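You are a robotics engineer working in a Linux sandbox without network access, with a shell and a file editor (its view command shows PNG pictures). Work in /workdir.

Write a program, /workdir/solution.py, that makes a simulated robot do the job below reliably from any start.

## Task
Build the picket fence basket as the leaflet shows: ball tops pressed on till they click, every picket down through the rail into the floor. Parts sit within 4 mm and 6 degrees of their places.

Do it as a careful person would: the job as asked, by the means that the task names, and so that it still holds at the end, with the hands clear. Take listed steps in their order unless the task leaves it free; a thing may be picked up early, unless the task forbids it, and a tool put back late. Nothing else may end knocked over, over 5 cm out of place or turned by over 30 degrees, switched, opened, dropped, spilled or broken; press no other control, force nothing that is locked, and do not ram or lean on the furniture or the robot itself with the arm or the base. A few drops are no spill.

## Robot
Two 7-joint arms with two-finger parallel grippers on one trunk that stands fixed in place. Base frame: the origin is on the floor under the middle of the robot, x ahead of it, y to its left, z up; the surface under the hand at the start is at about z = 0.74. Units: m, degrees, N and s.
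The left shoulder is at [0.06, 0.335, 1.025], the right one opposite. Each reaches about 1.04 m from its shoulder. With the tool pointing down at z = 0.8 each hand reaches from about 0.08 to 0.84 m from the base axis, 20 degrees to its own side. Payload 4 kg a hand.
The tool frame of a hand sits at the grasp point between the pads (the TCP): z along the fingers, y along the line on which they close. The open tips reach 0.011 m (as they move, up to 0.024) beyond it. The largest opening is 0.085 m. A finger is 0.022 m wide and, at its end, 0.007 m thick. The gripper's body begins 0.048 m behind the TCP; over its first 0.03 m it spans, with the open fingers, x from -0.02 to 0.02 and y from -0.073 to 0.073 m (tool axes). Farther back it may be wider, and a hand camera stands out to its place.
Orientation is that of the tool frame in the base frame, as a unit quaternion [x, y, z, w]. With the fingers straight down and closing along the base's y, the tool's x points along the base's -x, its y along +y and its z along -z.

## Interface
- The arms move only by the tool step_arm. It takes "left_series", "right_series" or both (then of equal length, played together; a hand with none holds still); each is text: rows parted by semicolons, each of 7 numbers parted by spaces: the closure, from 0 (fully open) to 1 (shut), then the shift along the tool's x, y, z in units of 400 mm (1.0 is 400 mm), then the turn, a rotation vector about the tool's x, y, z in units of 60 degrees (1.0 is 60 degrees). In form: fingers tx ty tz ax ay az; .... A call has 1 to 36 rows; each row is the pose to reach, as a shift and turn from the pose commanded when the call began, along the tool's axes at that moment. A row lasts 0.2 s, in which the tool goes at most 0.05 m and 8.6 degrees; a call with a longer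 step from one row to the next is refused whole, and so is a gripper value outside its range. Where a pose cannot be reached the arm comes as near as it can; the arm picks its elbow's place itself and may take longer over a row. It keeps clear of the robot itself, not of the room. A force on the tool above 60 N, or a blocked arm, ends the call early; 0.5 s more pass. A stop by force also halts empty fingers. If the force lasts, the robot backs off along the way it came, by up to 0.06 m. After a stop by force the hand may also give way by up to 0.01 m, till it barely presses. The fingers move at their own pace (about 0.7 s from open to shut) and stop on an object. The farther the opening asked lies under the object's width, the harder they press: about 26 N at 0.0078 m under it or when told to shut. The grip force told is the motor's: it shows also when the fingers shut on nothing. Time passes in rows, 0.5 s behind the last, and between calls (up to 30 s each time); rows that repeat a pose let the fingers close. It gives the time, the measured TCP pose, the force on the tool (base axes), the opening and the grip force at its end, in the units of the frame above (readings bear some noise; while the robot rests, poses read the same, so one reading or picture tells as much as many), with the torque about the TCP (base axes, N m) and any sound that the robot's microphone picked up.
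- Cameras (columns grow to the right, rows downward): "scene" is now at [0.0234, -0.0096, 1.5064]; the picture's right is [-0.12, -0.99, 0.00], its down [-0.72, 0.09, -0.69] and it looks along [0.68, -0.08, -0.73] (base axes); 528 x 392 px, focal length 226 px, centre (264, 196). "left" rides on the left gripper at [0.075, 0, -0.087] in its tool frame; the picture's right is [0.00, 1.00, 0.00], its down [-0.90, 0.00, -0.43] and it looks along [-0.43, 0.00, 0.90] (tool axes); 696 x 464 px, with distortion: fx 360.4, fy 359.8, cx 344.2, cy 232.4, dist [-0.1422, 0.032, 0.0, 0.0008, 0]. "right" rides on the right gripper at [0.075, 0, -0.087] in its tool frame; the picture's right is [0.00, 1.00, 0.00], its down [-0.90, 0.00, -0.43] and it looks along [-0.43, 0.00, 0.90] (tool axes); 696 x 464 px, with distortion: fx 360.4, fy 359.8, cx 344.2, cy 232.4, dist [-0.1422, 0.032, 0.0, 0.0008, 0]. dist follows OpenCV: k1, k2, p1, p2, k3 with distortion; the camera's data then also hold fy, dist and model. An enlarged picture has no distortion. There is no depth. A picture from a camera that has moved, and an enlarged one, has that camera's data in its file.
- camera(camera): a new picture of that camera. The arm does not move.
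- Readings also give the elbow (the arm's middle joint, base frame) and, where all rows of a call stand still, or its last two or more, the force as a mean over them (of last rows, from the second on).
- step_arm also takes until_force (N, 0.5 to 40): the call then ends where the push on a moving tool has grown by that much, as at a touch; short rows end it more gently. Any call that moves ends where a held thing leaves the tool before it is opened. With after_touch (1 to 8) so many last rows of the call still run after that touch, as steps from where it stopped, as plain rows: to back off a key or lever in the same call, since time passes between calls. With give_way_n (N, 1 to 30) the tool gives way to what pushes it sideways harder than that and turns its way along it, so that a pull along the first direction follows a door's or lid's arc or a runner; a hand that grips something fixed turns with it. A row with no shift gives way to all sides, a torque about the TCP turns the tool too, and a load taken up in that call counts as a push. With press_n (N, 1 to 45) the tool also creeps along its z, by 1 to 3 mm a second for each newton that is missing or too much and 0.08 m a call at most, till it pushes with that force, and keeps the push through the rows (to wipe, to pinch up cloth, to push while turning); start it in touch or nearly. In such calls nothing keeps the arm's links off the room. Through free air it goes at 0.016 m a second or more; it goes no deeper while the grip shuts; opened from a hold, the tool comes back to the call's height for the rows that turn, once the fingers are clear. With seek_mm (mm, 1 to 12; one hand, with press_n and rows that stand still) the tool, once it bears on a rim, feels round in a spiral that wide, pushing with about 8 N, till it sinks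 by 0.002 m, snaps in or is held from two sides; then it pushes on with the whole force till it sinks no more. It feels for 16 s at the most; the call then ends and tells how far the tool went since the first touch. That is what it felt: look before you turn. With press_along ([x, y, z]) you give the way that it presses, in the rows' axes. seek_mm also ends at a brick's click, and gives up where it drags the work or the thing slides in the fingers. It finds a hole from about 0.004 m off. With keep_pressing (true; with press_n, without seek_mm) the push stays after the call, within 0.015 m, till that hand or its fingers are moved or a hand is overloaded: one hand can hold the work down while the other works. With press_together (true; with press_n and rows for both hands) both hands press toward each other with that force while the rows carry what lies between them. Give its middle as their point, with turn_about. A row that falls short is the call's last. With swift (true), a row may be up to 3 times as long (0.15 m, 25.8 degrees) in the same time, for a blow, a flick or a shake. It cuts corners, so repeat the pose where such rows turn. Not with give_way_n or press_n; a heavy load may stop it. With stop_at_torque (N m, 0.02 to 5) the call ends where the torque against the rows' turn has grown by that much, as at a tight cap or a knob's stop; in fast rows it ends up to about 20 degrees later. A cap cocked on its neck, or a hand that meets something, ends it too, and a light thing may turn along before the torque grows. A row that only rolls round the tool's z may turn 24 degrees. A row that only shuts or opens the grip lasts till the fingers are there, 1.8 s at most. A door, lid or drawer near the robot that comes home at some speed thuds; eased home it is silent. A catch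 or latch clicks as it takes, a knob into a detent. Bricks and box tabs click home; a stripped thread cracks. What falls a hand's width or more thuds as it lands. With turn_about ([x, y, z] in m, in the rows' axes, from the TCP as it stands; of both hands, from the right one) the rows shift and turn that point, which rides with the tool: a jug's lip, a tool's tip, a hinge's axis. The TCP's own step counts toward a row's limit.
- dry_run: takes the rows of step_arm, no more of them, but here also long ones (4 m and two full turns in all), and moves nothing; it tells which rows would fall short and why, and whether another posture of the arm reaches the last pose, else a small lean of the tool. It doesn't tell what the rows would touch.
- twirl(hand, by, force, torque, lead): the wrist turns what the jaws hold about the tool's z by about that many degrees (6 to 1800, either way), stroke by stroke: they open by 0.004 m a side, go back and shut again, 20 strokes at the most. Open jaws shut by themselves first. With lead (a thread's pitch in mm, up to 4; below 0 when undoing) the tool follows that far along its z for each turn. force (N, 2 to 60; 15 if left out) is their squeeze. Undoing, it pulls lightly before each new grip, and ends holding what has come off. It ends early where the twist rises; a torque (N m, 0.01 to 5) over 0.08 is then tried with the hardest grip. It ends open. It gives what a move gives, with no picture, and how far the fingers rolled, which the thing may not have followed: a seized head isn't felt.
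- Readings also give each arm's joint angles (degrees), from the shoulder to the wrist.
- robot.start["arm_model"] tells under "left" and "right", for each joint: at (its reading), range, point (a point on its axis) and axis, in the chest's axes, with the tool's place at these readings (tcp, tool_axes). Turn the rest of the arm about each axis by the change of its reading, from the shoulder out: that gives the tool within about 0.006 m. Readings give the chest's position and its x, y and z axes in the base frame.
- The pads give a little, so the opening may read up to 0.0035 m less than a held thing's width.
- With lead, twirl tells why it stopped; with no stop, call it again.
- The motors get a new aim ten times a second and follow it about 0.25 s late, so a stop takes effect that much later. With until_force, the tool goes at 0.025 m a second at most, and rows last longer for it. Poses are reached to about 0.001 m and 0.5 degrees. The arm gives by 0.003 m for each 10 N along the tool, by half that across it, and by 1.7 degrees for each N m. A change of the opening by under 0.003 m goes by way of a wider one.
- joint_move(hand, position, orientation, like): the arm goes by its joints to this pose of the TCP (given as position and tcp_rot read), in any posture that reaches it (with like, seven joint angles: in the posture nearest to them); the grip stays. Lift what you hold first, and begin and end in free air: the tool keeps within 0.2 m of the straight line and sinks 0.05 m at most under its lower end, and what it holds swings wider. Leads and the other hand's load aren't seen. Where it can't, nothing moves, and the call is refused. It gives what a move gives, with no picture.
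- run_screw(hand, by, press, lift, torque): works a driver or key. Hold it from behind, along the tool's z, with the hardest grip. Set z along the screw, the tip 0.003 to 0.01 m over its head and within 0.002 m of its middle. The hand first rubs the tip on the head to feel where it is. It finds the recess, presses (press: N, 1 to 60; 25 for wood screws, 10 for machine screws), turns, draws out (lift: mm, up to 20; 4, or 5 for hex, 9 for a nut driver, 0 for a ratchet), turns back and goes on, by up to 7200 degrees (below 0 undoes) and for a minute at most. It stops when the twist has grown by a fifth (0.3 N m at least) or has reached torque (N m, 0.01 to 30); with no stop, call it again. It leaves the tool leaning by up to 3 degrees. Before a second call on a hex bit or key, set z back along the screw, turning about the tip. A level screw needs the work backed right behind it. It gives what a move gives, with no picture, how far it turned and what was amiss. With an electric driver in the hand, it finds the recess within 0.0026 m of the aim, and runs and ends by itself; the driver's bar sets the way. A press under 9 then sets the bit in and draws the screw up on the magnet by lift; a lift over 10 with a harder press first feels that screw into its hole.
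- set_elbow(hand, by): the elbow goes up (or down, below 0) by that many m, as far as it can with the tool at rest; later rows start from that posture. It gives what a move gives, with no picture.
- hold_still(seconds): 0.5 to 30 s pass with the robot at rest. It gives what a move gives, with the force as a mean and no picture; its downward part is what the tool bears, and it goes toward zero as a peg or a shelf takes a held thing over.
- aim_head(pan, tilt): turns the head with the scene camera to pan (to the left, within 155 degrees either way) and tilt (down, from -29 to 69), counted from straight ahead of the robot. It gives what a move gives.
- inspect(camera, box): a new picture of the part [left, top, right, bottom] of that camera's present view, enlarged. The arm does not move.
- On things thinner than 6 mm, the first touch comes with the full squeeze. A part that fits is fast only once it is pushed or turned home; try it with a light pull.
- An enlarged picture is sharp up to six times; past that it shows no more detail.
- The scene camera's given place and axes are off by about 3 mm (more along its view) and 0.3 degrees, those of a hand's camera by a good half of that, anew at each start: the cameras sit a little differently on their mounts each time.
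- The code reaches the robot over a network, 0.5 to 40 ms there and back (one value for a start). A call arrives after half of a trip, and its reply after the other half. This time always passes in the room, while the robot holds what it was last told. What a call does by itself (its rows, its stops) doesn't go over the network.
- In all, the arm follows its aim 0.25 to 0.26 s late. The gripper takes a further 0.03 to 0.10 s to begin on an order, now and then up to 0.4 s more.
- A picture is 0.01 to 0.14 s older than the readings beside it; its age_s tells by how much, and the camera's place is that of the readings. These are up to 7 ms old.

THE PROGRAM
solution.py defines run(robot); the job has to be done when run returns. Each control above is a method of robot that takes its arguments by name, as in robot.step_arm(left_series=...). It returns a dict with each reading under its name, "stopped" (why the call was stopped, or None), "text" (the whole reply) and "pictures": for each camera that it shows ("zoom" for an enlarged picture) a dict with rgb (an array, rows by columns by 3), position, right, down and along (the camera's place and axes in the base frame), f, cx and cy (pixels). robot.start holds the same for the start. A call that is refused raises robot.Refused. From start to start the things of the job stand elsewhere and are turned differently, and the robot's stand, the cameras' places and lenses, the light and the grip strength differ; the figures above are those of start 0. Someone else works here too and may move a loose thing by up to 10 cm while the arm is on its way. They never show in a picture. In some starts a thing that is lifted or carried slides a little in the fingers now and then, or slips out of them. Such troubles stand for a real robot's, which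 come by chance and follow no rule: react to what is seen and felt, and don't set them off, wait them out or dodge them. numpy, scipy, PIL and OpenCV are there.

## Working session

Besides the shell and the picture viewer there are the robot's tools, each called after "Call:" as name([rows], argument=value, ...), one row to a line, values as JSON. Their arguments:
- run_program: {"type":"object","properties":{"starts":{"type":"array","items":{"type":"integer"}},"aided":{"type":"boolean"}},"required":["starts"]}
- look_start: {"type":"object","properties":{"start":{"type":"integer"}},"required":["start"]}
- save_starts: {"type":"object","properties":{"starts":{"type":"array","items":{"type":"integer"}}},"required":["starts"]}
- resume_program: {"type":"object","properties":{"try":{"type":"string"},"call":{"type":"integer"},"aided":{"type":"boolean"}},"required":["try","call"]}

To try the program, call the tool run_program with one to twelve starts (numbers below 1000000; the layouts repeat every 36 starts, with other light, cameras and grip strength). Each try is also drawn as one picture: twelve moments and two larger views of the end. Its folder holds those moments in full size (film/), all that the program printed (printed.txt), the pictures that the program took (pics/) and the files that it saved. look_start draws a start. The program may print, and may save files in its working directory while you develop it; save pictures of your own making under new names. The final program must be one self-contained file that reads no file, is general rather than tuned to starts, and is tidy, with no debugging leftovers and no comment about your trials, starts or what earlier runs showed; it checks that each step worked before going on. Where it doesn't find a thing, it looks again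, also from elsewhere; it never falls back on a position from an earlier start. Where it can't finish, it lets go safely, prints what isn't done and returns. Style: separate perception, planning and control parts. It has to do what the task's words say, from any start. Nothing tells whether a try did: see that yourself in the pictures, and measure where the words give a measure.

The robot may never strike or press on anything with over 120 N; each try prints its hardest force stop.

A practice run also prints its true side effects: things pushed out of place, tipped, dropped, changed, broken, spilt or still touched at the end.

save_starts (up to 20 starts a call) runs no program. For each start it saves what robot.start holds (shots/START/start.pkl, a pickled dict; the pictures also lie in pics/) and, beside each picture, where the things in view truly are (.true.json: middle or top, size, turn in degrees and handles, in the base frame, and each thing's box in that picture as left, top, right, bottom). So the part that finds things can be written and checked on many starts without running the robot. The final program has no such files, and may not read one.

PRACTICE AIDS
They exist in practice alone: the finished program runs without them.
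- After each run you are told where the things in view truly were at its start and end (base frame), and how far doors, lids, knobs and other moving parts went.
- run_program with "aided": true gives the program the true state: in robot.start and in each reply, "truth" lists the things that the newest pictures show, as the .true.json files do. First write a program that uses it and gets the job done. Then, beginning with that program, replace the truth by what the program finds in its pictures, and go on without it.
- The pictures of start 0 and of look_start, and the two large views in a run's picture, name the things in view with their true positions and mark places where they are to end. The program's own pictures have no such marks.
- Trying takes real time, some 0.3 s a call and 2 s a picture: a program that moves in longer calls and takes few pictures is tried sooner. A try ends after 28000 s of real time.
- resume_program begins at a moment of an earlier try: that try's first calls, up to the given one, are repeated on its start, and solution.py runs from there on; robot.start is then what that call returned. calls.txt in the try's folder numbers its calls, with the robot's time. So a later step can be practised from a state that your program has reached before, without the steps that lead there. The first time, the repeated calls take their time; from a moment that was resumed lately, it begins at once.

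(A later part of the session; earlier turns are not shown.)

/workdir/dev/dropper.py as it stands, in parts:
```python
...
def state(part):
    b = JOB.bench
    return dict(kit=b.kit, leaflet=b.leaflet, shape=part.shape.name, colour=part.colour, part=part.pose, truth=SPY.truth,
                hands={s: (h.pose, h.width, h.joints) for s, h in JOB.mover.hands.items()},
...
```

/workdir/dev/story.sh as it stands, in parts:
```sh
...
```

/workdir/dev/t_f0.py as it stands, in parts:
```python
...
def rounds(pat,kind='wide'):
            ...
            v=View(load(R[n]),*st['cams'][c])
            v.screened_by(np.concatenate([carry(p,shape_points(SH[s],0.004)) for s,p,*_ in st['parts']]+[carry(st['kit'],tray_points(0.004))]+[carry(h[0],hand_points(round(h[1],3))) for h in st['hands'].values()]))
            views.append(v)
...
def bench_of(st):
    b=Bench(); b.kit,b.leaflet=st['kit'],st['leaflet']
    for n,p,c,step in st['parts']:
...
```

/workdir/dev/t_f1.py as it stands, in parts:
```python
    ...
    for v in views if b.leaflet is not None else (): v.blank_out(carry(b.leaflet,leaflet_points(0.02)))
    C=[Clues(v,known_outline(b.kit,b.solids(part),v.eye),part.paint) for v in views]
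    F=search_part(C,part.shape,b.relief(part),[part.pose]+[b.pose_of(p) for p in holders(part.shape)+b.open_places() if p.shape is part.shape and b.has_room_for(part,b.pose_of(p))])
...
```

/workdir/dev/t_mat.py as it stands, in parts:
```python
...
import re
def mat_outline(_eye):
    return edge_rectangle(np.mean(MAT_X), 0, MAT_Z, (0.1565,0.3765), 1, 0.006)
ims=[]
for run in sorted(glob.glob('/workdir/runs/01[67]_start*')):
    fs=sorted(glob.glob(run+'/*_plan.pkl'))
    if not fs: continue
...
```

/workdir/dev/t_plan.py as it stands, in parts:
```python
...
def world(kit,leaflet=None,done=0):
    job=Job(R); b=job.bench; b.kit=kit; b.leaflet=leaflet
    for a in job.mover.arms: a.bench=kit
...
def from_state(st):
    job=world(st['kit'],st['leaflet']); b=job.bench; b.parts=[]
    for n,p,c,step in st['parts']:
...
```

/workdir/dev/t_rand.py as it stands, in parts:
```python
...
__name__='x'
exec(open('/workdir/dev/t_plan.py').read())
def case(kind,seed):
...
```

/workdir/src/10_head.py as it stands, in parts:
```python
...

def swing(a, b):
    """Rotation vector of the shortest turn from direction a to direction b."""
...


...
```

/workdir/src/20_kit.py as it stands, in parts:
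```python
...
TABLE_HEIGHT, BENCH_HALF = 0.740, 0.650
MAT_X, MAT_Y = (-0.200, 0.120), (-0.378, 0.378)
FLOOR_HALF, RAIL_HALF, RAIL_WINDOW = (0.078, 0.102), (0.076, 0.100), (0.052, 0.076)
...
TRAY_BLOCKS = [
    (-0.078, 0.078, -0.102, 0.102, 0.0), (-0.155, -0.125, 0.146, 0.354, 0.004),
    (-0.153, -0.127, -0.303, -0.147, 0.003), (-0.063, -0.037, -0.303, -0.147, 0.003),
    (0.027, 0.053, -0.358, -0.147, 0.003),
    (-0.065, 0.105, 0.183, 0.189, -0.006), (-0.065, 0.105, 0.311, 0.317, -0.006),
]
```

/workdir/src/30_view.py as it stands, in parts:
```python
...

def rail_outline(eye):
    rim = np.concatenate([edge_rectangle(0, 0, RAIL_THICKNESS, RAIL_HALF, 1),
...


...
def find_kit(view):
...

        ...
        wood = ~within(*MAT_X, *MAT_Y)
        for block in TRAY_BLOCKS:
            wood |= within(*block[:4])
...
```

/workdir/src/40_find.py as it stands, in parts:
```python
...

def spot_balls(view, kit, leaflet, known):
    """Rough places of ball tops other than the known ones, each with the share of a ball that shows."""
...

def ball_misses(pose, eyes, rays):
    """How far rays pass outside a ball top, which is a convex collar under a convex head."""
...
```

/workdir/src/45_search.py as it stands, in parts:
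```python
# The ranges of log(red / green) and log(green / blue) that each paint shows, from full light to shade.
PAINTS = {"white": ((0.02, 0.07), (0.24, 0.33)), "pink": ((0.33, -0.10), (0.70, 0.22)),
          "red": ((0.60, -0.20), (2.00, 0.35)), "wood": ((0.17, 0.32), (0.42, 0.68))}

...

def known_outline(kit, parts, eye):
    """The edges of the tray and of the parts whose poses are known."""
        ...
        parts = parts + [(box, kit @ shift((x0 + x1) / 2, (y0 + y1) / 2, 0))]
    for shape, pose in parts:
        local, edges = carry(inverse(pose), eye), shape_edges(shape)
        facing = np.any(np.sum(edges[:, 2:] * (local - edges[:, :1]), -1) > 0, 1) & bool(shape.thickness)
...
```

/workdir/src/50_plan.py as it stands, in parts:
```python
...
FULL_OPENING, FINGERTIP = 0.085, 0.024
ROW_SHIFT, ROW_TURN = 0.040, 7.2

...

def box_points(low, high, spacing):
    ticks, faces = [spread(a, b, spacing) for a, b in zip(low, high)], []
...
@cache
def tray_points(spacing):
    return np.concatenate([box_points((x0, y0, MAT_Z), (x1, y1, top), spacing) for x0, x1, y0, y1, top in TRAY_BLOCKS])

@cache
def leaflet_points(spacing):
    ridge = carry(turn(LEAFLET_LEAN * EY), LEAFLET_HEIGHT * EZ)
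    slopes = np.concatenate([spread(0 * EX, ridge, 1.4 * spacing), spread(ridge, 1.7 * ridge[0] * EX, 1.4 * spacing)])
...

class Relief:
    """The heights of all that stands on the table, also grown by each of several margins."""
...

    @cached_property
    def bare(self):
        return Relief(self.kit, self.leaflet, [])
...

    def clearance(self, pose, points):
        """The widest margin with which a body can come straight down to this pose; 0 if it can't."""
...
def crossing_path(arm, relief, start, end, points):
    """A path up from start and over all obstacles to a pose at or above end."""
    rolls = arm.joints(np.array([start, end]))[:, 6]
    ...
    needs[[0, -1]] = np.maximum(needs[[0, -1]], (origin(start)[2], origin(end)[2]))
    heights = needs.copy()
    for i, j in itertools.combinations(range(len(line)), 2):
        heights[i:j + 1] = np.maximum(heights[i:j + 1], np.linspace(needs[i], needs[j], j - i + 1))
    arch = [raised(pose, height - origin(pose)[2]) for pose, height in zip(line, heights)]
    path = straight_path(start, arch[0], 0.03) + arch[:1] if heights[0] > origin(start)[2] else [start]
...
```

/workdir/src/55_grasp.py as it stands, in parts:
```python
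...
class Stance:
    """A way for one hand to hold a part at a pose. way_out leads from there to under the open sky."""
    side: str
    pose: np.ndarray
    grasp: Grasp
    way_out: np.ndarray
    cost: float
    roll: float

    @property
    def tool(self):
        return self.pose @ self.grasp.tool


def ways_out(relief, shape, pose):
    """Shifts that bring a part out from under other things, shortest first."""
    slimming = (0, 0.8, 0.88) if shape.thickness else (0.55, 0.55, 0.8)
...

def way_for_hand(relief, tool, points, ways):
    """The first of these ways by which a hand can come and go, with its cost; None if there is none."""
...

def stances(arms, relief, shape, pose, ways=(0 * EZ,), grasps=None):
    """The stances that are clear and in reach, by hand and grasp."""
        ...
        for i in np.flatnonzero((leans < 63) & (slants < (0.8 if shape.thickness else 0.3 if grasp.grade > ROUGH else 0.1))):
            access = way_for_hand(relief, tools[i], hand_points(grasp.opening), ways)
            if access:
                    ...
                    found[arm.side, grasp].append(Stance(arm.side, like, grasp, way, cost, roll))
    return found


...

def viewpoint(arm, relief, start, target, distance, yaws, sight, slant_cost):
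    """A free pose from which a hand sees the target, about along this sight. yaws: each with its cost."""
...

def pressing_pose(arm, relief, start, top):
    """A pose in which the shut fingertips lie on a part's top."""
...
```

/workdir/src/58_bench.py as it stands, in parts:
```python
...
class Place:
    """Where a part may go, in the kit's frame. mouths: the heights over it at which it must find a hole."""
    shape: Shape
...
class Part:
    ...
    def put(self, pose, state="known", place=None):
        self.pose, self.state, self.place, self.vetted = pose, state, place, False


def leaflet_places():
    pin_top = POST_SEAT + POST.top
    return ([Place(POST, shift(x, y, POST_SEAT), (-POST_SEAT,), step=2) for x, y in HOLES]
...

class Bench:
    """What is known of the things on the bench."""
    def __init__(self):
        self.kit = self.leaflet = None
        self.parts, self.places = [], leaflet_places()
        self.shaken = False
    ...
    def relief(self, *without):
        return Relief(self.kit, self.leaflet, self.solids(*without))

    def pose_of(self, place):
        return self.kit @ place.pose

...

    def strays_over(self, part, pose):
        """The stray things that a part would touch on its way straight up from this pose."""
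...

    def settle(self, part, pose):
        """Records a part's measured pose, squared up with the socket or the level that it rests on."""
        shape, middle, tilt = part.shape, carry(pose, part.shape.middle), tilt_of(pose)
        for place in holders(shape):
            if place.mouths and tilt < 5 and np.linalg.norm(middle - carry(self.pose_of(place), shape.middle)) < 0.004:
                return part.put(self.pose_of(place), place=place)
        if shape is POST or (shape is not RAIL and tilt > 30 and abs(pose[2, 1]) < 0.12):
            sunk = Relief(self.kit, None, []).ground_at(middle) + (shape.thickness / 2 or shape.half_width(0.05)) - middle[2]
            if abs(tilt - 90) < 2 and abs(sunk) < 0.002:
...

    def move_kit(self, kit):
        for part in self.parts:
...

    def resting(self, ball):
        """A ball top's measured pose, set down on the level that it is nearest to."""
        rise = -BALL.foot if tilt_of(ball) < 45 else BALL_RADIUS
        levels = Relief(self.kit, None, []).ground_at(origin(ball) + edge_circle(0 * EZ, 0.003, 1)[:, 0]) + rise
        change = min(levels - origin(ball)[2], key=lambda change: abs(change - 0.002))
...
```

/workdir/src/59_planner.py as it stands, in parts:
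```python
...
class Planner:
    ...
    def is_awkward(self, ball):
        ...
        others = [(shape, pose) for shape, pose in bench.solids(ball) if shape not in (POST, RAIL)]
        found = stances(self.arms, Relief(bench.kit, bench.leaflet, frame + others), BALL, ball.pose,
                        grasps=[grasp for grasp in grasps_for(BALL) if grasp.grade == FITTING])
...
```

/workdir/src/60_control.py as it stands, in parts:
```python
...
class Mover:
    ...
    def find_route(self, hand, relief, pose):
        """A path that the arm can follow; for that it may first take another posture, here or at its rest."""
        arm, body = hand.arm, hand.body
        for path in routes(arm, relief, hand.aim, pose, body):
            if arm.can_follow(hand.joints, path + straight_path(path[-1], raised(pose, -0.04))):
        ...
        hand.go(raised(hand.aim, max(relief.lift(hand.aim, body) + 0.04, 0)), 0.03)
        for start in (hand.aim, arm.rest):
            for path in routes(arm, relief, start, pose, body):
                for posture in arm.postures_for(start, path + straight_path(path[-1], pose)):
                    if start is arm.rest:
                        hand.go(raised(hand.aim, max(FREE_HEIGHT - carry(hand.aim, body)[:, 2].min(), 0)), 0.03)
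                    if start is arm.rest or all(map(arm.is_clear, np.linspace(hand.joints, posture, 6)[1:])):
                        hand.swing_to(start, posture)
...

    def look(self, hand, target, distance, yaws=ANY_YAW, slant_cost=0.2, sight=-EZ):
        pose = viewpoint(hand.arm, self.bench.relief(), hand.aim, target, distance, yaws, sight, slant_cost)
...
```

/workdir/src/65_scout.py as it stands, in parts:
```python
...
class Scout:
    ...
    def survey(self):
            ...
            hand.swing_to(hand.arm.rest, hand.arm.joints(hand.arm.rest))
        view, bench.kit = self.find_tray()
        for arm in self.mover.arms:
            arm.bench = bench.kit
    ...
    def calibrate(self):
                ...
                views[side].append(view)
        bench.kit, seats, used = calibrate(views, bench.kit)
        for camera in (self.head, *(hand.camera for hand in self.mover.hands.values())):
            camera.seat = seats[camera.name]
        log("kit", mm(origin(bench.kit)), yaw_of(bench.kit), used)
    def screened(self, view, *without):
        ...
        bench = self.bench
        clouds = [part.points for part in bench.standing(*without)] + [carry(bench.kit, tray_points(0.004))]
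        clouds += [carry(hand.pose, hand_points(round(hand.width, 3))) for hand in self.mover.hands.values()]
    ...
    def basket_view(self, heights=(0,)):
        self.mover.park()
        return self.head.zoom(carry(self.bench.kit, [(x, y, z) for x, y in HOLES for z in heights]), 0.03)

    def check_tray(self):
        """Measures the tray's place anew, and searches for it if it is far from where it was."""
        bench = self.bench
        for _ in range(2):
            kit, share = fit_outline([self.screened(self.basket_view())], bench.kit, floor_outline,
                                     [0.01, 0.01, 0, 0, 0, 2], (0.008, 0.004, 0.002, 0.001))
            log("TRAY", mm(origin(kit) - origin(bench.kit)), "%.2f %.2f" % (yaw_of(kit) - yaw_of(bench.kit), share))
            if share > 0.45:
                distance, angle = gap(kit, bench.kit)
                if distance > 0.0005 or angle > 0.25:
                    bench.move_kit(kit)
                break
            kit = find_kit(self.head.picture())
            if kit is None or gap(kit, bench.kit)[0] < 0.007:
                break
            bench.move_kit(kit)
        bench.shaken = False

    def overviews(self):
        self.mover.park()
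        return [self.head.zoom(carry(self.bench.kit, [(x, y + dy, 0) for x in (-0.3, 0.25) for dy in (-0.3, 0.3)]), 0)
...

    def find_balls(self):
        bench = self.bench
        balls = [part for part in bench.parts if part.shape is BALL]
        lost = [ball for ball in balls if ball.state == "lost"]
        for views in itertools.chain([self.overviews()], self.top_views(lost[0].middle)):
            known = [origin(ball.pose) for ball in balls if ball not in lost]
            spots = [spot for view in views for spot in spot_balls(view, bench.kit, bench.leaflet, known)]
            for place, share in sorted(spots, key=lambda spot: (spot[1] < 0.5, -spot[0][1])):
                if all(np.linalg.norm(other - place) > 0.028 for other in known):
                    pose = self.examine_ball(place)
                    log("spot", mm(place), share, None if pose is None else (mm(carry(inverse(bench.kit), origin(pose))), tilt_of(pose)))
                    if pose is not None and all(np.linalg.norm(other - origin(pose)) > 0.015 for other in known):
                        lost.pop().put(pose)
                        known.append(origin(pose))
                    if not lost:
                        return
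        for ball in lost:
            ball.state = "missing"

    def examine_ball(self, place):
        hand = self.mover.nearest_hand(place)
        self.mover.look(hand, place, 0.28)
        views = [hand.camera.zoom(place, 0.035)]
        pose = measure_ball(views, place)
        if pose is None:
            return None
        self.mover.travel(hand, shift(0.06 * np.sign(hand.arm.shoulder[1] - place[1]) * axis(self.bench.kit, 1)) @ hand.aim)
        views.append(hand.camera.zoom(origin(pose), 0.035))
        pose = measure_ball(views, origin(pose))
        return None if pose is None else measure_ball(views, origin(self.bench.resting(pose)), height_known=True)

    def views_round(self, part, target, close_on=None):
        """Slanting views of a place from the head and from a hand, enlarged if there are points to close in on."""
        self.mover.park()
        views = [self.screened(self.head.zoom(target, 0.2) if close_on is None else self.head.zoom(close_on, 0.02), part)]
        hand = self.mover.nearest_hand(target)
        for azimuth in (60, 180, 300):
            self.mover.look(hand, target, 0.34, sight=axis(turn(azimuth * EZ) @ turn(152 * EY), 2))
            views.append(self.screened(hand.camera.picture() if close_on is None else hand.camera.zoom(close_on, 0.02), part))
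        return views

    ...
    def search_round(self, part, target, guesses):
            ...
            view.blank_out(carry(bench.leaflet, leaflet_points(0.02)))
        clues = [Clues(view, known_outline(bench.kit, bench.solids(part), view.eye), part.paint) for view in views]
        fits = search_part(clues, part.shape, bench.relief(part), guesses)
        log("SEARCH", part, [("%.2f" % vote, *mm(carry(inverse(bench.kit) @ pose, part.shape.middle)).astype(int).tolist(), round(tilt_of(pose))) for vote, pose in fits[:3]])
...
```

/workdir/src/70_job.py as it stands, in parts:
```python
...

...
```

```bash
cd /workdir; cp -r src /tmp/src_017; cd dev; cat > /tmp/e1.py <<'EOF'
from ed import Ed
e=Ed('20_kit.py')
e.rep('''    (-0.078, 0.078, -0.102, 0.102, 0.0), (-0.155, -0.125, 0.146, 0.354, 0.004),
    (-0.153, -0.127, -0.303, -0.147, 0.003), (-0.063, -0.037, -0.303, -0.147, 0.003),
    (0.027, 0.053, -0.358, -0.147, 0.003),
    (-0.065, 0.105, 0.183, 0.189, -0.006), (-0.065, 0.105, 0.311, 0.317, -0.006),
]
''','''    (-0.155, -0.125, 0.146, 0.354, 0.004), (-0.153, -0.127, -0.303, -0.147, 0.003),
    (-0.063, -0.037, -0.303, -0.147, 0.003), (0.027, 0.053, -0.358, -0.147, 0.003),
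    (-0.065, 0.105, 0.183, 0.189, -0.006), (-0.065, 0.105, 0.311, 0.317, -0.006),
]
FLOOR_BLOCK = (-FLOOR_HALF[0], FLOOR_HALF[0], -FLOOR_HALF[1], FLOOR_HALF[1], 0.0)


@dataclass
class Site:
    """The poses of the kit's tray, of the basket's floor that lies loose on it, and of the standing leaflet."""
    kit: np.ndarray = None
    floor: np.ndarray = None
    leaflet: np.ndarray = None

    @property
    def blocks(self):
        return [(self.kit, block) for block in TRAY_BLOCKS] + [(self.floor, FLOOR_BLOCK)]
''')
e.rep("MAT_X, MAT_Y = (-0.200, 0.120), (-0.378, 0.378)","MAT_X, MAT_Y, TEAL_HALF = (-0.200, 0.120), (-0.378, 0.378), (0.1565, 0.3765)")
e=Ed('30_view.py')
e.rep("for block in TRAY_BLOCKS:","for block in (*TRAY_BLOCKS, FLOOR_BLOCK):")
e.rep('''def rail_outline(eye):''','''def mat_outline(_eye):
    return edge_rectangle(np.mean(MAT_X), 0, MAT_Z, TEAL_HALF, 1, 0.006)


def rail_outline(eye):''')
e=Ed('40_find.py')
e.cut("def spot_balls(","def ball_misses",'''def ball_places(view, pixel, relief):
    """Where along a pixel's ray a ball top could rest: on the mat or the floor, or high up on the frame."""
    on_mat, on_floor, on_frame = (view.on_level(pixel, origin(relief.kit)[2] + level)
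                                  for level in (MAT_Z + BALL_RADIUS, BALL_RADIUS, BALL_SEAT))
    over_floor = np.all(np.abs(carry(inverse(relief.floor), [on_floor, on_frame])[:, :2]) < FLOOR_HALF, 1)
    supported = over_floor[1] and relief.height_at(on_frame) > on_frame[2] - 0.025
    return [on_floor if over_floor[0] else on_mat] + [on_frame] * int(supported)


def spot_balls(view, relief, known):
    """Rough places of ball tops other than the known ones, each with the share of a ball that shows."""
    page = None if relief.leaflet is None else cv2.convexHull(
        view.project(carry(relief.leaflet, leaflet_outline()[:, 0])).astype(np.float32))
    for patch in gold_patches(view):
        way = view.rays(patch.mean(0))
        printed = page is not None and cv2.pointPolygonTest(page, patch.mean(0), True) > 3
        if any(np.linalg.norm(np.cross(way, other - view.eye)) < BALL_RADIUS for other in known):
            continue
        across = unit(np.cross(way, axis(view.pose, 0)))
        for place in ball_places(view, patch.mean(0), relief)[printed:]:
            rim = view.rays(patch) @ np.column_stack([across, np.cross(way, across)])
            rim = (rim * np.linalg.norm(place - view.eye) / BALL_RADIUS).astype(np.float32)
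            share, radius = cv2.contourArea(rim) / np.pi, cv2.minEnclosingCircle(rim)[1]
            nearby = np.all(np.abs(carry(inverse(relief.kit), place)[:2]) < (0.36, 0.62))
            if nearby and 0.2 < share < 1.8 and 0.7 < radius < 1.6 and share > 0.35 * radius ** 2:
                yield place, share


''')
e=Ed('45_search.py')
e.cut("def known_outline(","    for shape, pose in parts:\n        local",'''def known_outline(relief, eye):
    """The edges of the tray and of the parts whose poses are known."""
    outlines, parts = [carry_outline(relief.floor, openings_outline(0, FLOOR_HOLE_RADIUS))], list(relief.parts)
    for pose, (x0, x1, y0, y1, top) in [(relief.kit, (*MAT_X, *MAT_Y, TABLE_Z))] + relief.blocks:
        box = Shape("block", (((MAT_Z, (y1 - y0) / 2), (top, (y1 - y0) / 2)),), x1 - x0)
        parts.append((box, pose @ shift((x0 + x1) / 2, (y0 + y1) / 2, 0)))
    outlines += [carry_outline(pose, edge_rectangle(0, 0, z, RAIL_WINDOW, -1))
                 for shape, pose in parts if shape is RAIL for z in (0, RAIL_THICKNESS)]
''')
e=Ed('50_plan.py')
e.cut("@cache\ndef tray_points","@cache\ndef leaflet_points",'''def block_points(site, spacing):
    return np.concatenate([carry(pose, box_points((x0, y0, MAT_Z), (x1, y1, top), spacing))
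                           for pose, (x0, x1, y0, y1, top) in site.blocks])


''')
e.cut("class Relief:","    @cached_property\n    def tree",'''class Relief(Site):
    """The heights of all that stands on the table, in the kit's frame. parts: each a shape and its pose."""

    CELL, CORNER, CELLS = 0.001, np.array([-0.45, -0.70]), np.array([1050, 1400])
    MARGINS = (0.001, 0.002, 0.004, 0.007, 0.011, 0.020)

    def __init__(self, site, parts=()):
        super().__init__(site.kit, site.floor, site.leaflet)
        self.parts, self.ground = parts, np.full(self.CELLS, TABLE_Z, np.float32)
        for pose, (x0, x1, y0, y1, top) in [(self.kit, (*MAT_X, *MAT_Y, MAT_Z))] + self.blocks:
            corners = carry(inverse(self.kit) @ pose, [(x0, y0, 0), (x0, y1, 0), (x1, y1, 0), (x1, y0, 0)])
            cv2.fillConvexPoly(self.ground, np.column_stack(self.cells(corners)[::-1]).astype(np.int32), top)

    @cached_property
    def heights(self):
        heights = self.ground.copy()
        clouds = [carry(pose, shape_points(shape, 0.7 * self.CELL)) for shape, pose in self.parts]
        if self.leaflet is not None:
            clouds.append(carry(self.leaflet, leaflet_points(0.7 * self.CELL)))
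        for cloud in clouds:
            local = carry(inverse(self.kit), cloud)
            np.maximum.at(heights, self.cells(local), local[:, 2].astype(np.float32))
        return heights

    @cached_property
    def grown(self):
        """The heights with all things grown by each of the margins."""
        layers, grown, flat = [], self.heights, np.maximum(self.ground, MAT_Z) + 0.001
        for before, margin in itertools.pairwise((0,) + self.MARGINS):
            size = 2 * round((margin - before) / self.CELL) + 1
            grown = cv2.dilate(grown, cv2.getStructuringElement(cv2.MORPH_ELLIPSE, (size, size)))
            layers.append(np.where(grown > flat, grown + margin / 2, grown))
        return layers

    @cached_property
    def bare(self):
        return Relief(self)

''')
e.rep('''    def clearance(self, pose, points):''','''    def hidden_share(self, points, eye):
        """The share of these points that other things hide from an eye."""
        rays = points[:, None] + unit(eye - points)[:, None] * np.arange(0.006, 0.2, 0.003)[:, None]
        in_parts = np.isfinite(self.tree.query(rays, distance_upper_bound=0.002)[0])
        return np.any(in_parts | (rays[..., 2] < self.bare.height_at(rays)), 1).mean()

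    def clearance(self, pose, points):''')
e.cut("    heights = needs.copy()\n","    arch = [",'''    numbers = np.arange(len(line))
    heights = np.max(needs - CLIMB * np.abs(numbers - numbers[:, None]), 1)
''')
e.rep('"""A path up from start and over all obstacles to a pose at or above end."""','"""A path up from start and low over all obstacles to a pose at or above end."""')
e.rep("ROW_SHIFT, ROW_TURN = 0.040, 7.2","ROW_SHIFT, ROW_TURN, CLIMB = 0.040, 7.2, 0.018")
e=Ed('55_grasp.py')
e.cut('    """A way for one hand to hold a part at a pose.','    @property\n    def tool','''    """A way for one hand to hold a part at a pose.

    The shifts way_in and way_out lead from there to under the open sky, for the hand alone and with the part.
    """
    side: str
    pose: np.ndarray
    grasp: Grasp
    way_in: np.ndarray
    way_out: np.ndarray
    cost: float
    roll: float

''')
e.cut("def way_for_hand(","def stances(",'''def ways_for_hand(relief, tool, points, ways):
    """How a hand can come, the first of these ways by which it can go, and their cost; None if it can't."""
    from_above = relief.clearance(tool, points)
    if any(way.any() for way in ways) and max(from_above, relief.room(tool, points)) < 0.002:
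        ways = [way for way in ways if not way.any()]
    for way in ways:
        if from_above >= 0.002 or abs(way @ axis(tool, 1)) < 0.002:
            margin = relief.clearance(shift(way) @ tool, points) if way.any() else from_above
            for step in spread(0 * EZ, way, 0.01)[:-1]:
                margin = margin and min(margin, relief.room(shift(step) @ tool, points))
            if margin >= (0.002 if way.any() else 0.001):
                return way * (from_above < 0.002), way, NARROWNESS[margin] + 3 * way.any() + np.linalg.norm(way) / 0.05
    return None


''')
e.cut("            access = way_for_hand(","    return found\n",'''            access = ways_for_hand(relief, tools[i], hand_points(grasp.opening), ways)
            if access:
                way_in, way_out, cost = access
                door = shift(way_out) @ tools[i]
                clear.append((i, (way_in, way_out), raised(door, max(relief.lift(door, body), 0.06)),
                              grasp.cost + cost + (leans[i] / 25) ** 2 + 6 * slants[i] ** 2))
        for arm in arms if clear else ():
            numbers, pairs, hovers, costs = map(np.array, zip(*clear))
            costs = costs + np.maximum(arm.strain(tools[numbers]), arm.strain(hovers))
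            for like, pair, cost, roll in zip(poses[numbers], pairs, costs, arm.joints(tools[numbers])[:, 6]):
                if np.isfinite(cost):
                    found[arm.side, grasp].append(Stance(arm.side, like, grasp, *pair, cost, roll))
''')
e.cut("def viewpoint(","def pressing_pose",'''def hiding_cost(relief, part, tool):
    """What it costs that other things hide a part from a hand's camera."""
    return 12 * relief.hidden_share(part.some_points, carry(tool, CAMERA_PLACE)) if part else 0


def viewpoints(relief, target, distance, yaws, sight, slant_cost):
    """Free poses from which a hand sees the target about along this sight, with their costs.

    yaws: each with its cost.
    """
    for (yaw, cost), pitch, off_axis in itertools.product(yaws, range(-36, 49, 12), (12, 18)):
        pose = relief.hover(viewing_pose(target, yaw, pitch, distance, off_axis), hand_points(FULL_OPENING)[::3])
        yield pose, cost + slant_cost * np.linalg.norm(swing(target - carry(pose, CAMERA_PLACE), sight))


''')
e=Ed('58_bench.py')
e.rep('''"""Where a part may go, in the kit's frame. mouths: the heights over it at which it must find a hole."""''','''"""Where a part may go: in the floor's frame for a step of the leaflet, else in the kit's.

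    mouths: the heights over it at which the part must find a hole.
    """''')
e.rep('''    @property
    def fitted(self):''','''    @property
    def some_points(self):
        points = shape_points(self.shape, 0.004)
        return carry(self.pose, points[np.random.default_rng(0).permutation(len(points))[:24]])

    @property
    def fitted(self):''')
e.rep('class Bench:','class Bench(Site):').rep("        self.kit = self.leaflet = None\n","        super().__init__()\n")
e.rep("Relief(self.kit, self.leaflet, self.solids(*without))","Relief(self, self.solids(*without))")
e.rep("return self.kit @ place.pose","return (self.floor if place.step else self.kit) @ place.pose")
e.rep("sunk = Relief(self.kit, None, [])","sunk = Relief(self)").rep("levels = Relief(self.kit, None, [])","levels = Relief(self)")
e.cut("    def strays_over(","    def settle(",'''    def strays_near(self, points, reach, *without):
        tree = KDTree(points)
        return [other for other in self.strays(*without) if tree.query(other.points)[0].min() < reach]

    def strays_over(self, part, pose):
        """The stray things that a part would touch on its way straight up from this pose."""
        return self.strays_near(swept(carry(pose, shape_points(part.shape, 0.004)), 0.1 * EZ), 0.004, part)

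    def has_room_for(self, part, pose):
        """Whether a part can be at this pose without sticking in the tray or hugging another part all along."""
        relief, core = self.relief(part), carry(pose, cutout(part.shape)[1])
        return np.mean(relief.tree.query(core)[0] < 0.0065) / 2 + relief.sunk_share(part.shape, pose) < 0.35

''')
e.cut("    def move_kit(","    def resting(",'''    def move(self, kit, floor):
        """Records new poses of the tray and the floor, and so of the parts that sit in them."""
        for part in self.parts:
            if part.place:
                part.pose = (floor @ inverse(self.floor) if part.fitted else kit @ inverse(self.kit)) @ part.pose
        self.kit, self.floor = kit, floor

''')
Ed('50_plan.py').rep('''def box_points(''','''def swept(points, way):
    return (spread(0 * EZ, way, 0.006)[:, None] + points).reshape(-1, 3)


def box_points(''')
Ed('59_planner.py').rep("Relief(bench.kit, bench.leaflet, frame + others)","Relief(bench, frame + others)")
e=Ed('60_control.py')
e.rep("        arm, body = hand.arm, hand.body\n","        arm, body, rest = hand.arm, hand.body, hand.arm.rest\n").rep("for start in (hand.aim, arm.rest):","for start in (hand.aim, rest):").rep("if start is arm.rest:","if start is rest:").rep("if start is arm.rest or","if start is rest or")
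e.cut("    def look(",None,'''    def look(self, hand, target, distance, yaws=ANY_YAW, slant_cost=0.2, sight=-EZ, part=None):
        self.look_from(hand, viewpoints(self.bench.relief(), target, distance, yaws, sight, slant_cost), part)

    def look_from(self, hand, options, part):
        """Of pairs of a pose and its cost, goes to the easiest pose from which this part shows well."""
        relief = self.bench.relief(part)
        pose = easiest(hand.arm, hand.aim, [(pose, cost + hiding_cost(relief, part, pose)) for pose, cost in options])
        if pose is None:
            raise Setback("no hand can look there")
        hand.opening = FULL_OPENING
        self.travel(hand, pose)


''')
EOF
python /tmp/e1.py 2>&1 || PYTHONPATH=. python /tmp/e1.py; dev=1; cd ..; dev/story.sh 017 32 150 | tail -22
```

```text
Traceback (most recent call last):
  File "/tmp/e1.py", line 1, in <module>
    from ed import Ed
ModuleNotFoundError: No module named 'ed'
#436 FELL red heart [ 30.1 -226.2 75. ] 9 -90.0 [0.764, 0.93]
#436 SEARCH red heart [('0.35', 30, -225, 76, 9), ('0.34', 30, -225, 76, 9), ('0.34', 30, -225, 76, 9)]
#445 EXAMINE red heart [ 30.4 -225.6 75.2] tilt 8.8 slant 0.00 share 0.72 paint 0.56
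#454 SEARCH red heart [('0.39', 31, -225, 75, 9), ('0.39', 31, -225, 75, 9), ('0.39', 31, -225, 75, 9)]
#463 SEARCH red heart [('0.30', 30, -225, 76, 9), ('0.30', 30, -225, 76, 9), ('0.29', 30, -225, 77, 9)]
#471 SEARCH red heart [('0.26', 30, -226, 75, 9), ('0.25', 31, -225, 75, 9), ('0.23', 31, -225, 67, 9)]
#479 EXAMINE red heart [ 30.4 -225.7 75.2] tilt 8.8 slant -0.00 share 0.71 paint 0.58
#487 SEARCH red heart [('0.14', 35, -227, 64, 4), ('0.14', 25, -225, 90, 8), ('0.14', 26, -225, 89, 8)]
#496 SEARCH red heart [('0.00', 38, -224, 152, 0)]
#505 SEARCH red heart [('0.00', 38, -224, 152, 0)]
#516 SEARCH red heart [('0.31', 31, -225, 75, 9), ('0.31', 31, -225, 75, 9), ('0.31', 31, -225, 75, 9)]
#525 EXAMINE red heart [ 30.5 -225.7 75.2] tilt 8.9 slant -0.00 share 0.69 paint 0.56
#534 SEARCH red heart [('0.38', 30, -225, 76, 9), ('0.38', 30, -225, 75, 9), ('0.38', 31, -225, 76, 9)]
#543 SEARCH red heart [('0.29', 30, -226, 76, 9), ('0.29', 30, -225, 77, 9), ('0.25', 27, -224, 78, 7)]
#551 EXAMINE red heart [ 30.6 -225.7 74.9] tilt 8.8 slant 0.00 share 0.74 paint 0.56
#559 SEARCH red heart [('0.27', 31, -225, 75, 9), ('0.27', 30, -226, 75, 9), ('0.27', 30, -225, 76, 9)]
#567 SEARCH red heart [('0.17', 28, -225, 80, 11), ('0.17', 31, -226, 75, 9), ('0.16', 26, -225, 83, 12)]
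#576 SEARCH red heart [('0.00', 31, -225, 67, 9)]
#585 SEARCH red heart [('0.00', 31, -225, 67, 9)]
#594 EXAMINE red heart [ 32.2 -225.6 65.7] tilt 171.4 slant 0.00 share 0.48 paint 0.62
#622 PRINT Not done: the ball top at (-64, 88) mm from the floor's middle.
#622 PRINT Not done: the red heart at (-64, 0) mm from the floor's middle.
```

```bash
cd /workdir/dev; cat > /tmp/e2.py <<'EOF'
from ed import Ed
e=Ed('58_bench.py')
e.cut("    def has_room_for(","    def settle(",'''    def has_room_for(self, part, pose):
        """Whether a part at this pose would neither stick in something nor hug another part all along."""
        relief, core = self.relief(part), carry(pose, cutout(part.shape)[1])
        distances = relief.tree.query(core)[0]
        inside = np.any([shape.contains(carry(inverse(other), core)) for shape, other in relief.parts], 0)
        return (np.mean(inside & (distances < 0.01)) + relief.sunk_share(part.shape, pose) < 0.35
                and np.mean(distances < 0.0065) < 0.7)

''')
EOF
PYTHONPATH=. python /tmp/e2.py
python - <<'EOF'
import re
s=open('t_f0.py').read()
s=s.replace("[carry(st['kit'],tray_points(0.004))]","[block_points(Site(st['kit'],st.get('floor',st['kit'])),0.004)]").replace("b.kit,b.leaflet=st['kit'],st['leaflet']","b.kit,b.floor,b.leaflet=st['kit'],st.get('floor',st['kit']),st['leaflet']").replace("known_outline(b.kit,b.solids(part),v.eye)","known_outline(b.relief(part),v.eye)")
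open('t_f0.py','w').write(s)
s=open('t_f1.py').read().replace("known_outline(b.kit,b.solids(part),v.eye)","known_outline(b.relief(part),v.eye)"); open('t_f1.py','w').write(s)
s=open('t_plan.py').read().replace("b.kit=kit;","b.kit=b.floor=kit;").replace("b=job.bench; b.parts=[]","b=job.bench; b.parts=[]; b.floor=st.get('floor',b.kit)"); open('t_plan.py','w').write(s)
for f in('collect.py','dropper.py'):
    s=open(f).read().replace("dict(kit=b.kit,","dict(kit=b.kit, floor=b.floor,"); open(f,'w').write(s)
EOF
cat > t_red.py <<'EOF'
from t_f0 import *
for name,views,st,t in rounds('017_start32/445','close'):
    b,part=bench_of(st); pose,share=measure_part(views,part.shape,part.pose); P=carry(pose,cutout(part.shape)[1])
    for v in views:
        c=v.colours(P)[v.shows(P,v.project(P))]
        print(np.round(np.c_[c[:,0],-np.diff(c)],2).T)
    tile([draw(v,P) for v in views],2)
EOF
python t_red.py
```

```text
[[ 4.16  4.46  4.49  4.49  4.49  4.48  4.49  4.48  4.48  4.47  4.46  4.58  4.35]
 [ 1.17  1.16  1.06  1.09  1.1   1.06  1.06  1.09  1.06  1.04  1.02  0.51  1.48]
 [ 0.15  0.06  0.08  0.08  0.05  0.1   0.08  0.06  0.07  0.09  0.11  0.2  -0.1 ]]
[[ 4.5   4.54  4.56  4.55  4.57  4.59  4.58  4.54  4.55  4.49  4.72  4.49  3.88]
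 [ 0.7   0.61  0.57  0.54  0.53  0.53  0.52  0.56  0.58  0.52  0.17  0.53  1.58]
 [ 0.18  0.16  0.19  0.16  0.17  0.19  0.21  0.15  0.16  0.15  0.23  0.16 -0.11]]
[[ 4.62  4.66  4.68  4.68  4.67  4.65  4.66  4.65  4.65  4.65  4.65  4.65  3.88]
 [ 0.92  0.94  0.93  0.96  0.98  0.97  1.    1.01  1.    1.03  1.09  1.09  1.42]
 [ 0.19  0.12  0.14  0.1   0.11  0.1   0.09  0.08  0.12  0.11  0.11  0.13 -0.17]]
[[ 4.53  4.54  4.54  4.52  4.51  4.56  4.55  4.57  4.67  4.67  4.53  4.58  4.24]
 [ 0.6   0.59  0.54  0.5   0.46  0.45  0.45  0.43  0.55  0.32  0.43  0.55  1.74]
 [ 0.22  0.21  0.21  0.19  0.18  0.21  0.19  0.21  0.16  0.2   0.17  0.12 -0.3 ]]
```

View /workdir/dev/a.png

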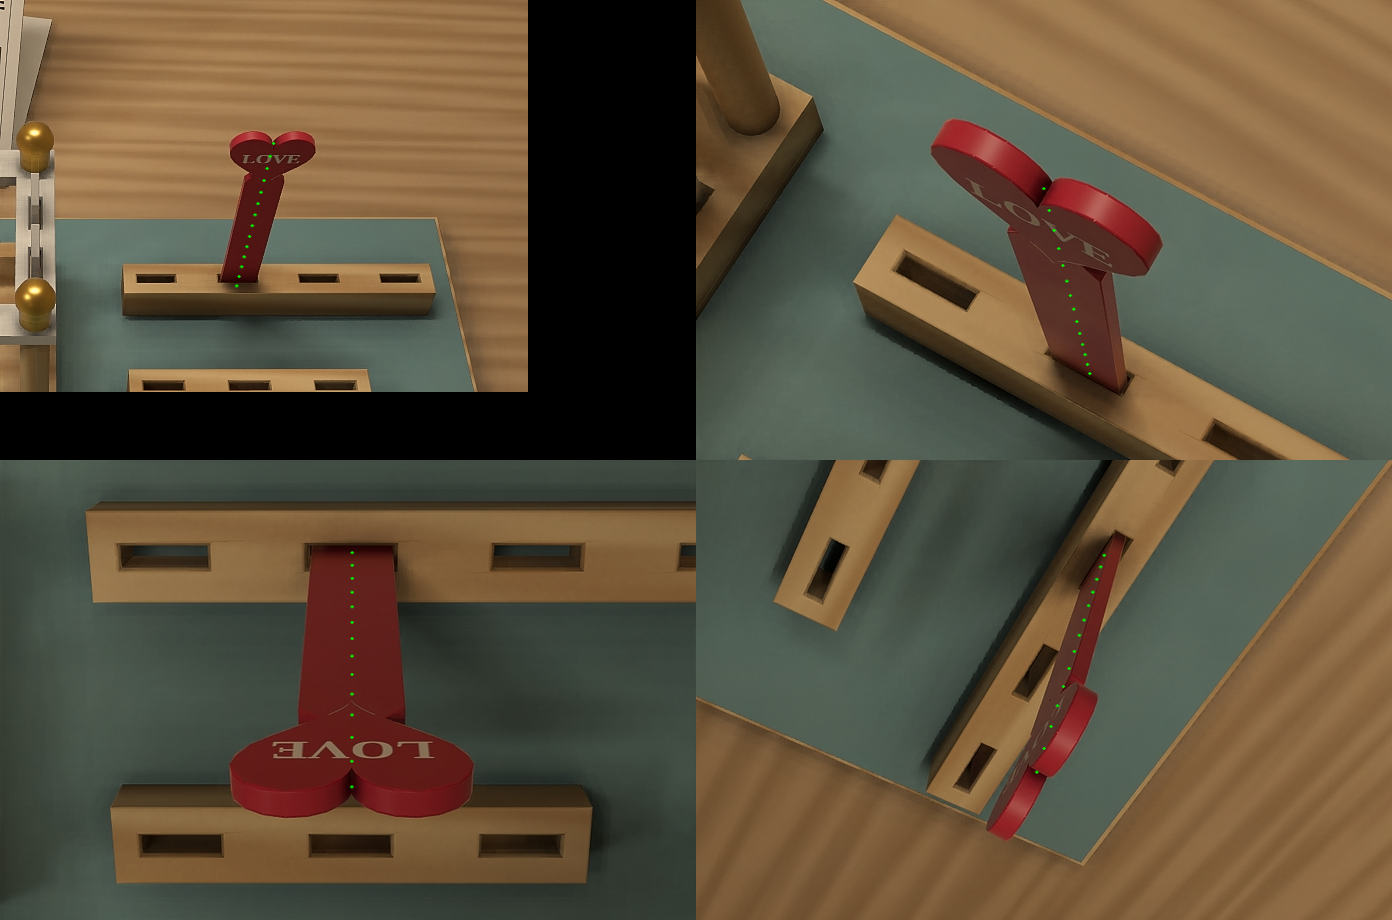

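```bash
cd /workdir/dev; cat > /tmp/e3.py <<'EOF'
from ed import Ed
e=Ed('45_search.py')
e.rep('"pink": ((0.33, -0.10), (0.70, 0.22))','"pink": ((0.28, -0.10), (0.70, 0.23))').rep('"red": ((0.60, -0.20), (2.00, 0.35))','"red": ((0.43, -0.30), (2.00, 0.30))')
e=Ed('65_scout.py')
e.rep('''        view, bench.kit = self.find_tray()
''','''        view, kit = self.find_tray()
        bench.kit = bench.floor = kit
''')
e.rep('''        bench.kit, seats, used = calibrate(views, bench.kit)
''','''        kit, seats, used = calibrate(views, bench.kit)
        bench.kit = bench.floor = kit
''')
e.rep("[carry(bench.kit, tray_points(0.004))]","[block_points(bench, 0.004)]")
e.rep("return self.head.zoom(carry(self.bench.kit, [(x, y, z) for x, y in HOLES","return self.head.zoom(carry(self.bench.floor, [(x, y, z) for x, y in HOLES")
e.cut("    def check_tray(","    def overviews(",'''    def check_tray(self):
        """Measures the floor's place anew and, if it has moved, the tray's. Searches for them if they are gone."""
        bench, freedom, reaches = self.bench, [0.01, 0.01, 0, 0, 0, 2], (0.008, 0.004, 0.002, 0.001)
        for _ in range(2):
            floor, share = fit_outline([self.screened(self.basket_view())], bench.floor, floor_outline, freedom, reaches)
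            log("TRAY", mm(origin(floor) - origin(bench.floor)), "%.2f %.2f" % (yaw_of(floor) - yaw_of(bench.floor), share))
            if share > 0.45:
                if not is_near(floor, bench.floor, 0.0005, 0.25):
                    kit, share = fit_outline([self.screened(view) for view in self.overviews()], bench.kit,
                                             mat_outline, freedom, reaches, warmth)
                    log("MAT", mm(origin(kit) - origin(bench.kit)), "%.2f %.2f" % (yaw_of(kit) - yaw_of(bench.kit), share))
                    bench.move(bench.kit if share < 0.6 or is_near(kit, bench.kit, 0.0012, 0.2) else kit, floor)
                break
            kit = find_kit(self.head.picture())
            if kit is None or is_near(kit, bench.floor, 0.004, 2):
                break
            bench.move(kit @ inverse(bench.floor) @ bench.kit, kit)
        bench.shaken = False

''')
e.cut("    def find_balls(","    def views_round(",'''    def find_balls(self):
        bench = self.bench
        lost = [part for part in bench.parts if part.shape is BALL and part.state == "lost"]
        for views in itertools.chain([self.overviews()], self.top_views(lost[0].middle)):
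            tried = []
            while lost and (place := self.likeliest_ball(views, tried)) is not None:
                tried.append(place)
                if self.examine_ball(lost[-1], place):
                    lost.pop()
            if not lost:
                return
        for ball in lost:
            ball.state = "missing"

    def likeliest_ball(self, views, tried):
        """The best place, other than the tried ones, at which these views show an unknown ball top."""
        bench = self.bench
        relief, known = bench.relief(), [origin(part.pose) for part in bench.standing() if part.shape is BALL]
        spots = [(place[2] > origin(bench.kit)[2] + RAIL_SEAT, share < 0.5, -place[1], tuple(place))
                 for view in views for place, share in spot_balls(view, relief, known)
                 if all(np.linalg.norm(other - place) > 0.028 for other in tried)]
        return np.array(min(spots)[-1]) if spots else None

    def examine_ball(self, ball, place):
        """Measures a ball top near a place from two sides. Tells whether one is there."""
        bench, hand = self.bench, self.mover.nearest_hand(place)
        ball.put(shift(place), "lost")
        self.mover.look(hand, place, 0.28, part=ball)
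        views = [hand.camera.zoom(place, 0.035)]
        pose = measure_ball(views, place)
        if pose is not None:
            inward = np.sign(hand.arm.shoulder[1] - place[1]) * EY
            self.mover.look_from(hand, [(shift(bench.kit[:3, :3] @ way * 0.06) @ hand.aim, rank)
                                        for rank, way in enumerate((inward, -inward, -EX, EX))], ball)
            views.append(hand.camera.zoom(origin(pose), 0.035))
            pose = measure_ball(views, origin(pose))
        if pose is not None:
            pose = measure_ball(views, origin(bench.resting(pose)), height_known=True)
        log("spot", mm(carry(inverse(bench.kit), place)), None if pose is None else (mm(carry(inverse(bench.kit), origin(pose))), tilt_of(pose)))
        if pose is not None and all(gap(other.pose, pose)[0] > 0.015 for other in bench.standing() if other.shape is BALL):
            bench.settle(ball, pose)
        return ball.state == "known"

''')
e.rep("sight=axis(turn(azimuth * EZ) @ turn(152 * EY), 2))","sight=axis(turn(azimuth * EZ) @ turn(152 * EY), 2),\n                            part=None if close_on is None else part)")
e.rep('''        clues = [Clues(view, known_outline(bench.kit, bench.solids(part), view.eye), part.paint) for view in views]
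        fits = search_part(clues, part.shape, bench.relief(part), guesses)''','''        relief = bench.relief(part)
        clues = [Clues(view, known_outline(relief, view.eye), part.paint) for view in views]
        fits = search_part(clues, part.shape, relief, guesses)''')
e.rep("painted > 0.75","painted > 0.65")
e.rep('''                pose = self.examine_ball(origin(part.pose))
                part.put(part.pose, "lost") if pose is None else part.put(pose)
''','''                self.examine_ball(part, origin(part.pose))
''')
e.rep('''        if part.shape is BALL:
            seen = measure_ball(''','''        if part.failed_grasps or part.shape not in (BALL, RAIL):
            return 0 * EZ
        if part.shape is BALL:
            if hiding_cost(self.bench.relief(part), part, hand.pose) > 2.5:
                return 0 * EZ
            seen = measure_ball(''')
e.rep("        elif part.shape is RAIL:\n            seen, share","        else:\n            seen, share").rep('''        else:
            return 0 * EZ
        log("again"''','''        log("again"''')
Ed('10_head.py').rep('''def swing(a, b):''','''def is_near(a, b, distance, angle):
    return np.all(np.less(gap(a, b), (distance, angle)))


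def swing(a, b):''')
e=Ed('58_bench.py')
e.cut("        for place in holders(shape):\n            if place.mouths and tilt","            sunk = Relief",'''        for place in holders(shape) + self.open_places():
            off = np.linalg.norm(middle - carry(self.pose_of(place), shape.middle))
            suits = place.shape is shape and place.mouths and place.colour in ("", part.colour)
            if suits and tilt < (1.5 if shape is RAIL else 5) and off < (0.003 if place.step else 0.004):
                return part.put(self.pose_of(place), place=place)
        if shape is POST or (shape in (PICKET, HEART) and tilt > 30 and abs(pose[2, 1]) < 0.12):
''')
e=Ed('70_job.py')
e.cut("        self.mover.travel(hand, raised(shift(stance.way_out)","    def hand_over(",'''        self.mover.travel(hand, raised(shift(stance.way_in) @ stance.tool, 0.04))
        try:
            tool = shift(self.scout.confirm(hand, part) / 2) @ stance.tool
            self.reach(hand, tool, shift(stance.way_in) @ tool)
            hand.set_opening(0)
            if not grasp.has_caught(hand.width):
                hand.set_opening(grasp.opening)
                raise Setback(f"the fingers missed the {part}")
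        except Setback:
            part.failed_grasps += (grasp,)
            part.doubt()
            raise
        hand.part, hand.grasp, hand.hold = part, grasp, inverse(grasp.tool)
        hand.hold[[0, 2], 3] += origin(inverse(hand.pose) @ tool)[[0, 2]]
        for other in self.bench.strays_over(part, part.pose):
            other.doubt()
        if stance.way_out.any():
            hand.door = shift(stance.way_out) @ tool
            hand.rise(0.002)
            hand.withdraw()
        hand.rise(0.03)
        return hand

    def reach(self, hand, tool, door):
        """Feels down to the door and from there on to the tool pose."""
        clear = hand.feel(raised(door, 0.012), 0.005)
        if clear and gap(door, tool)[0] > 0.001:
            clear, hand.door = hand.feel(door, 0.003), door
        for _ in range(2):
            if clear and gap(hand.pose, tool)[0] > 0.0015:
                clear = hand.feel(tool, 0.003)
        if gap(hand.pose, tool)[0] > 0.003:
            for other in self.bench.strays_near(carry(hand.pose, hand.body), 0.015):
                other.doubt()
            raise Setback("the hand met something on its way")

''')
e.rep("for pose in (raised(entry, 0.028), raised(beside, 0.028)):","for pose in (raised(entry, 0.04), raised(beside, 0.04)):")
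e.rep('''        part.state, self.bench.shaken = "unsure", True
''','''        self.bench.shaken = True
        for other in self.bench.strays_near(swept(part.points, stroke.push), 0.008):
            other.doubt()
''')
e.rep('''            part.put(pose, "unsure")
            if abs''','''            part.doubt()
            if abs''')
Ed('65_scout.py').rep('''            rail.put(rail.pose, "unsure")''','''            rail.doubt()''').rep('''            part.put(part.pose, "unsure")
            raise Setback(f"the {part} is no longer''','''            raise Setback(f"the {part} is no longer''')
Ed('58_bench.py').rep('''        self.pose, self.state, self.place, self.vetted = pose, state, place, False
''','''        self.pose, self.state, self.place, self.vetted = pose, state, place, False

    def doubt(self):
        self.put(self.pose, "unsure")
''')
EOF
PYTHONPATH=. python /tmp/e3.py; python lint.py; for r in ../runs/016_start1[6-9] ../runs/016_start2[1-4]; do tail -3 $r/log.txt | grep inspect; done
```

```text
undefined {'describe', 'mm', 'log'}
unused ['run']
long [(243, 123), (603, 123), (705, 121), (741, 126), (753, 121), (1263, 122), (1345, 125), (1457, 125), (1483, 126), (1622, 123), (1679, 121), (1985, 124), (2118, 121), (2189, 123), (2196, 122), (2201, 126)]
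  #335 inspect {'camera': 'scene', 'box': [212, 177, 300, 242]}
  #336 inspect {'camera': 'scene', 'box': [211, 166, 299, 232]}
  #333 inspect {'camera': 'scene', 'box': [180, 161, 287, 240]}
  #320 inspect {'camera': 'scene', 'box': [219, 162, 321, 237]}
```

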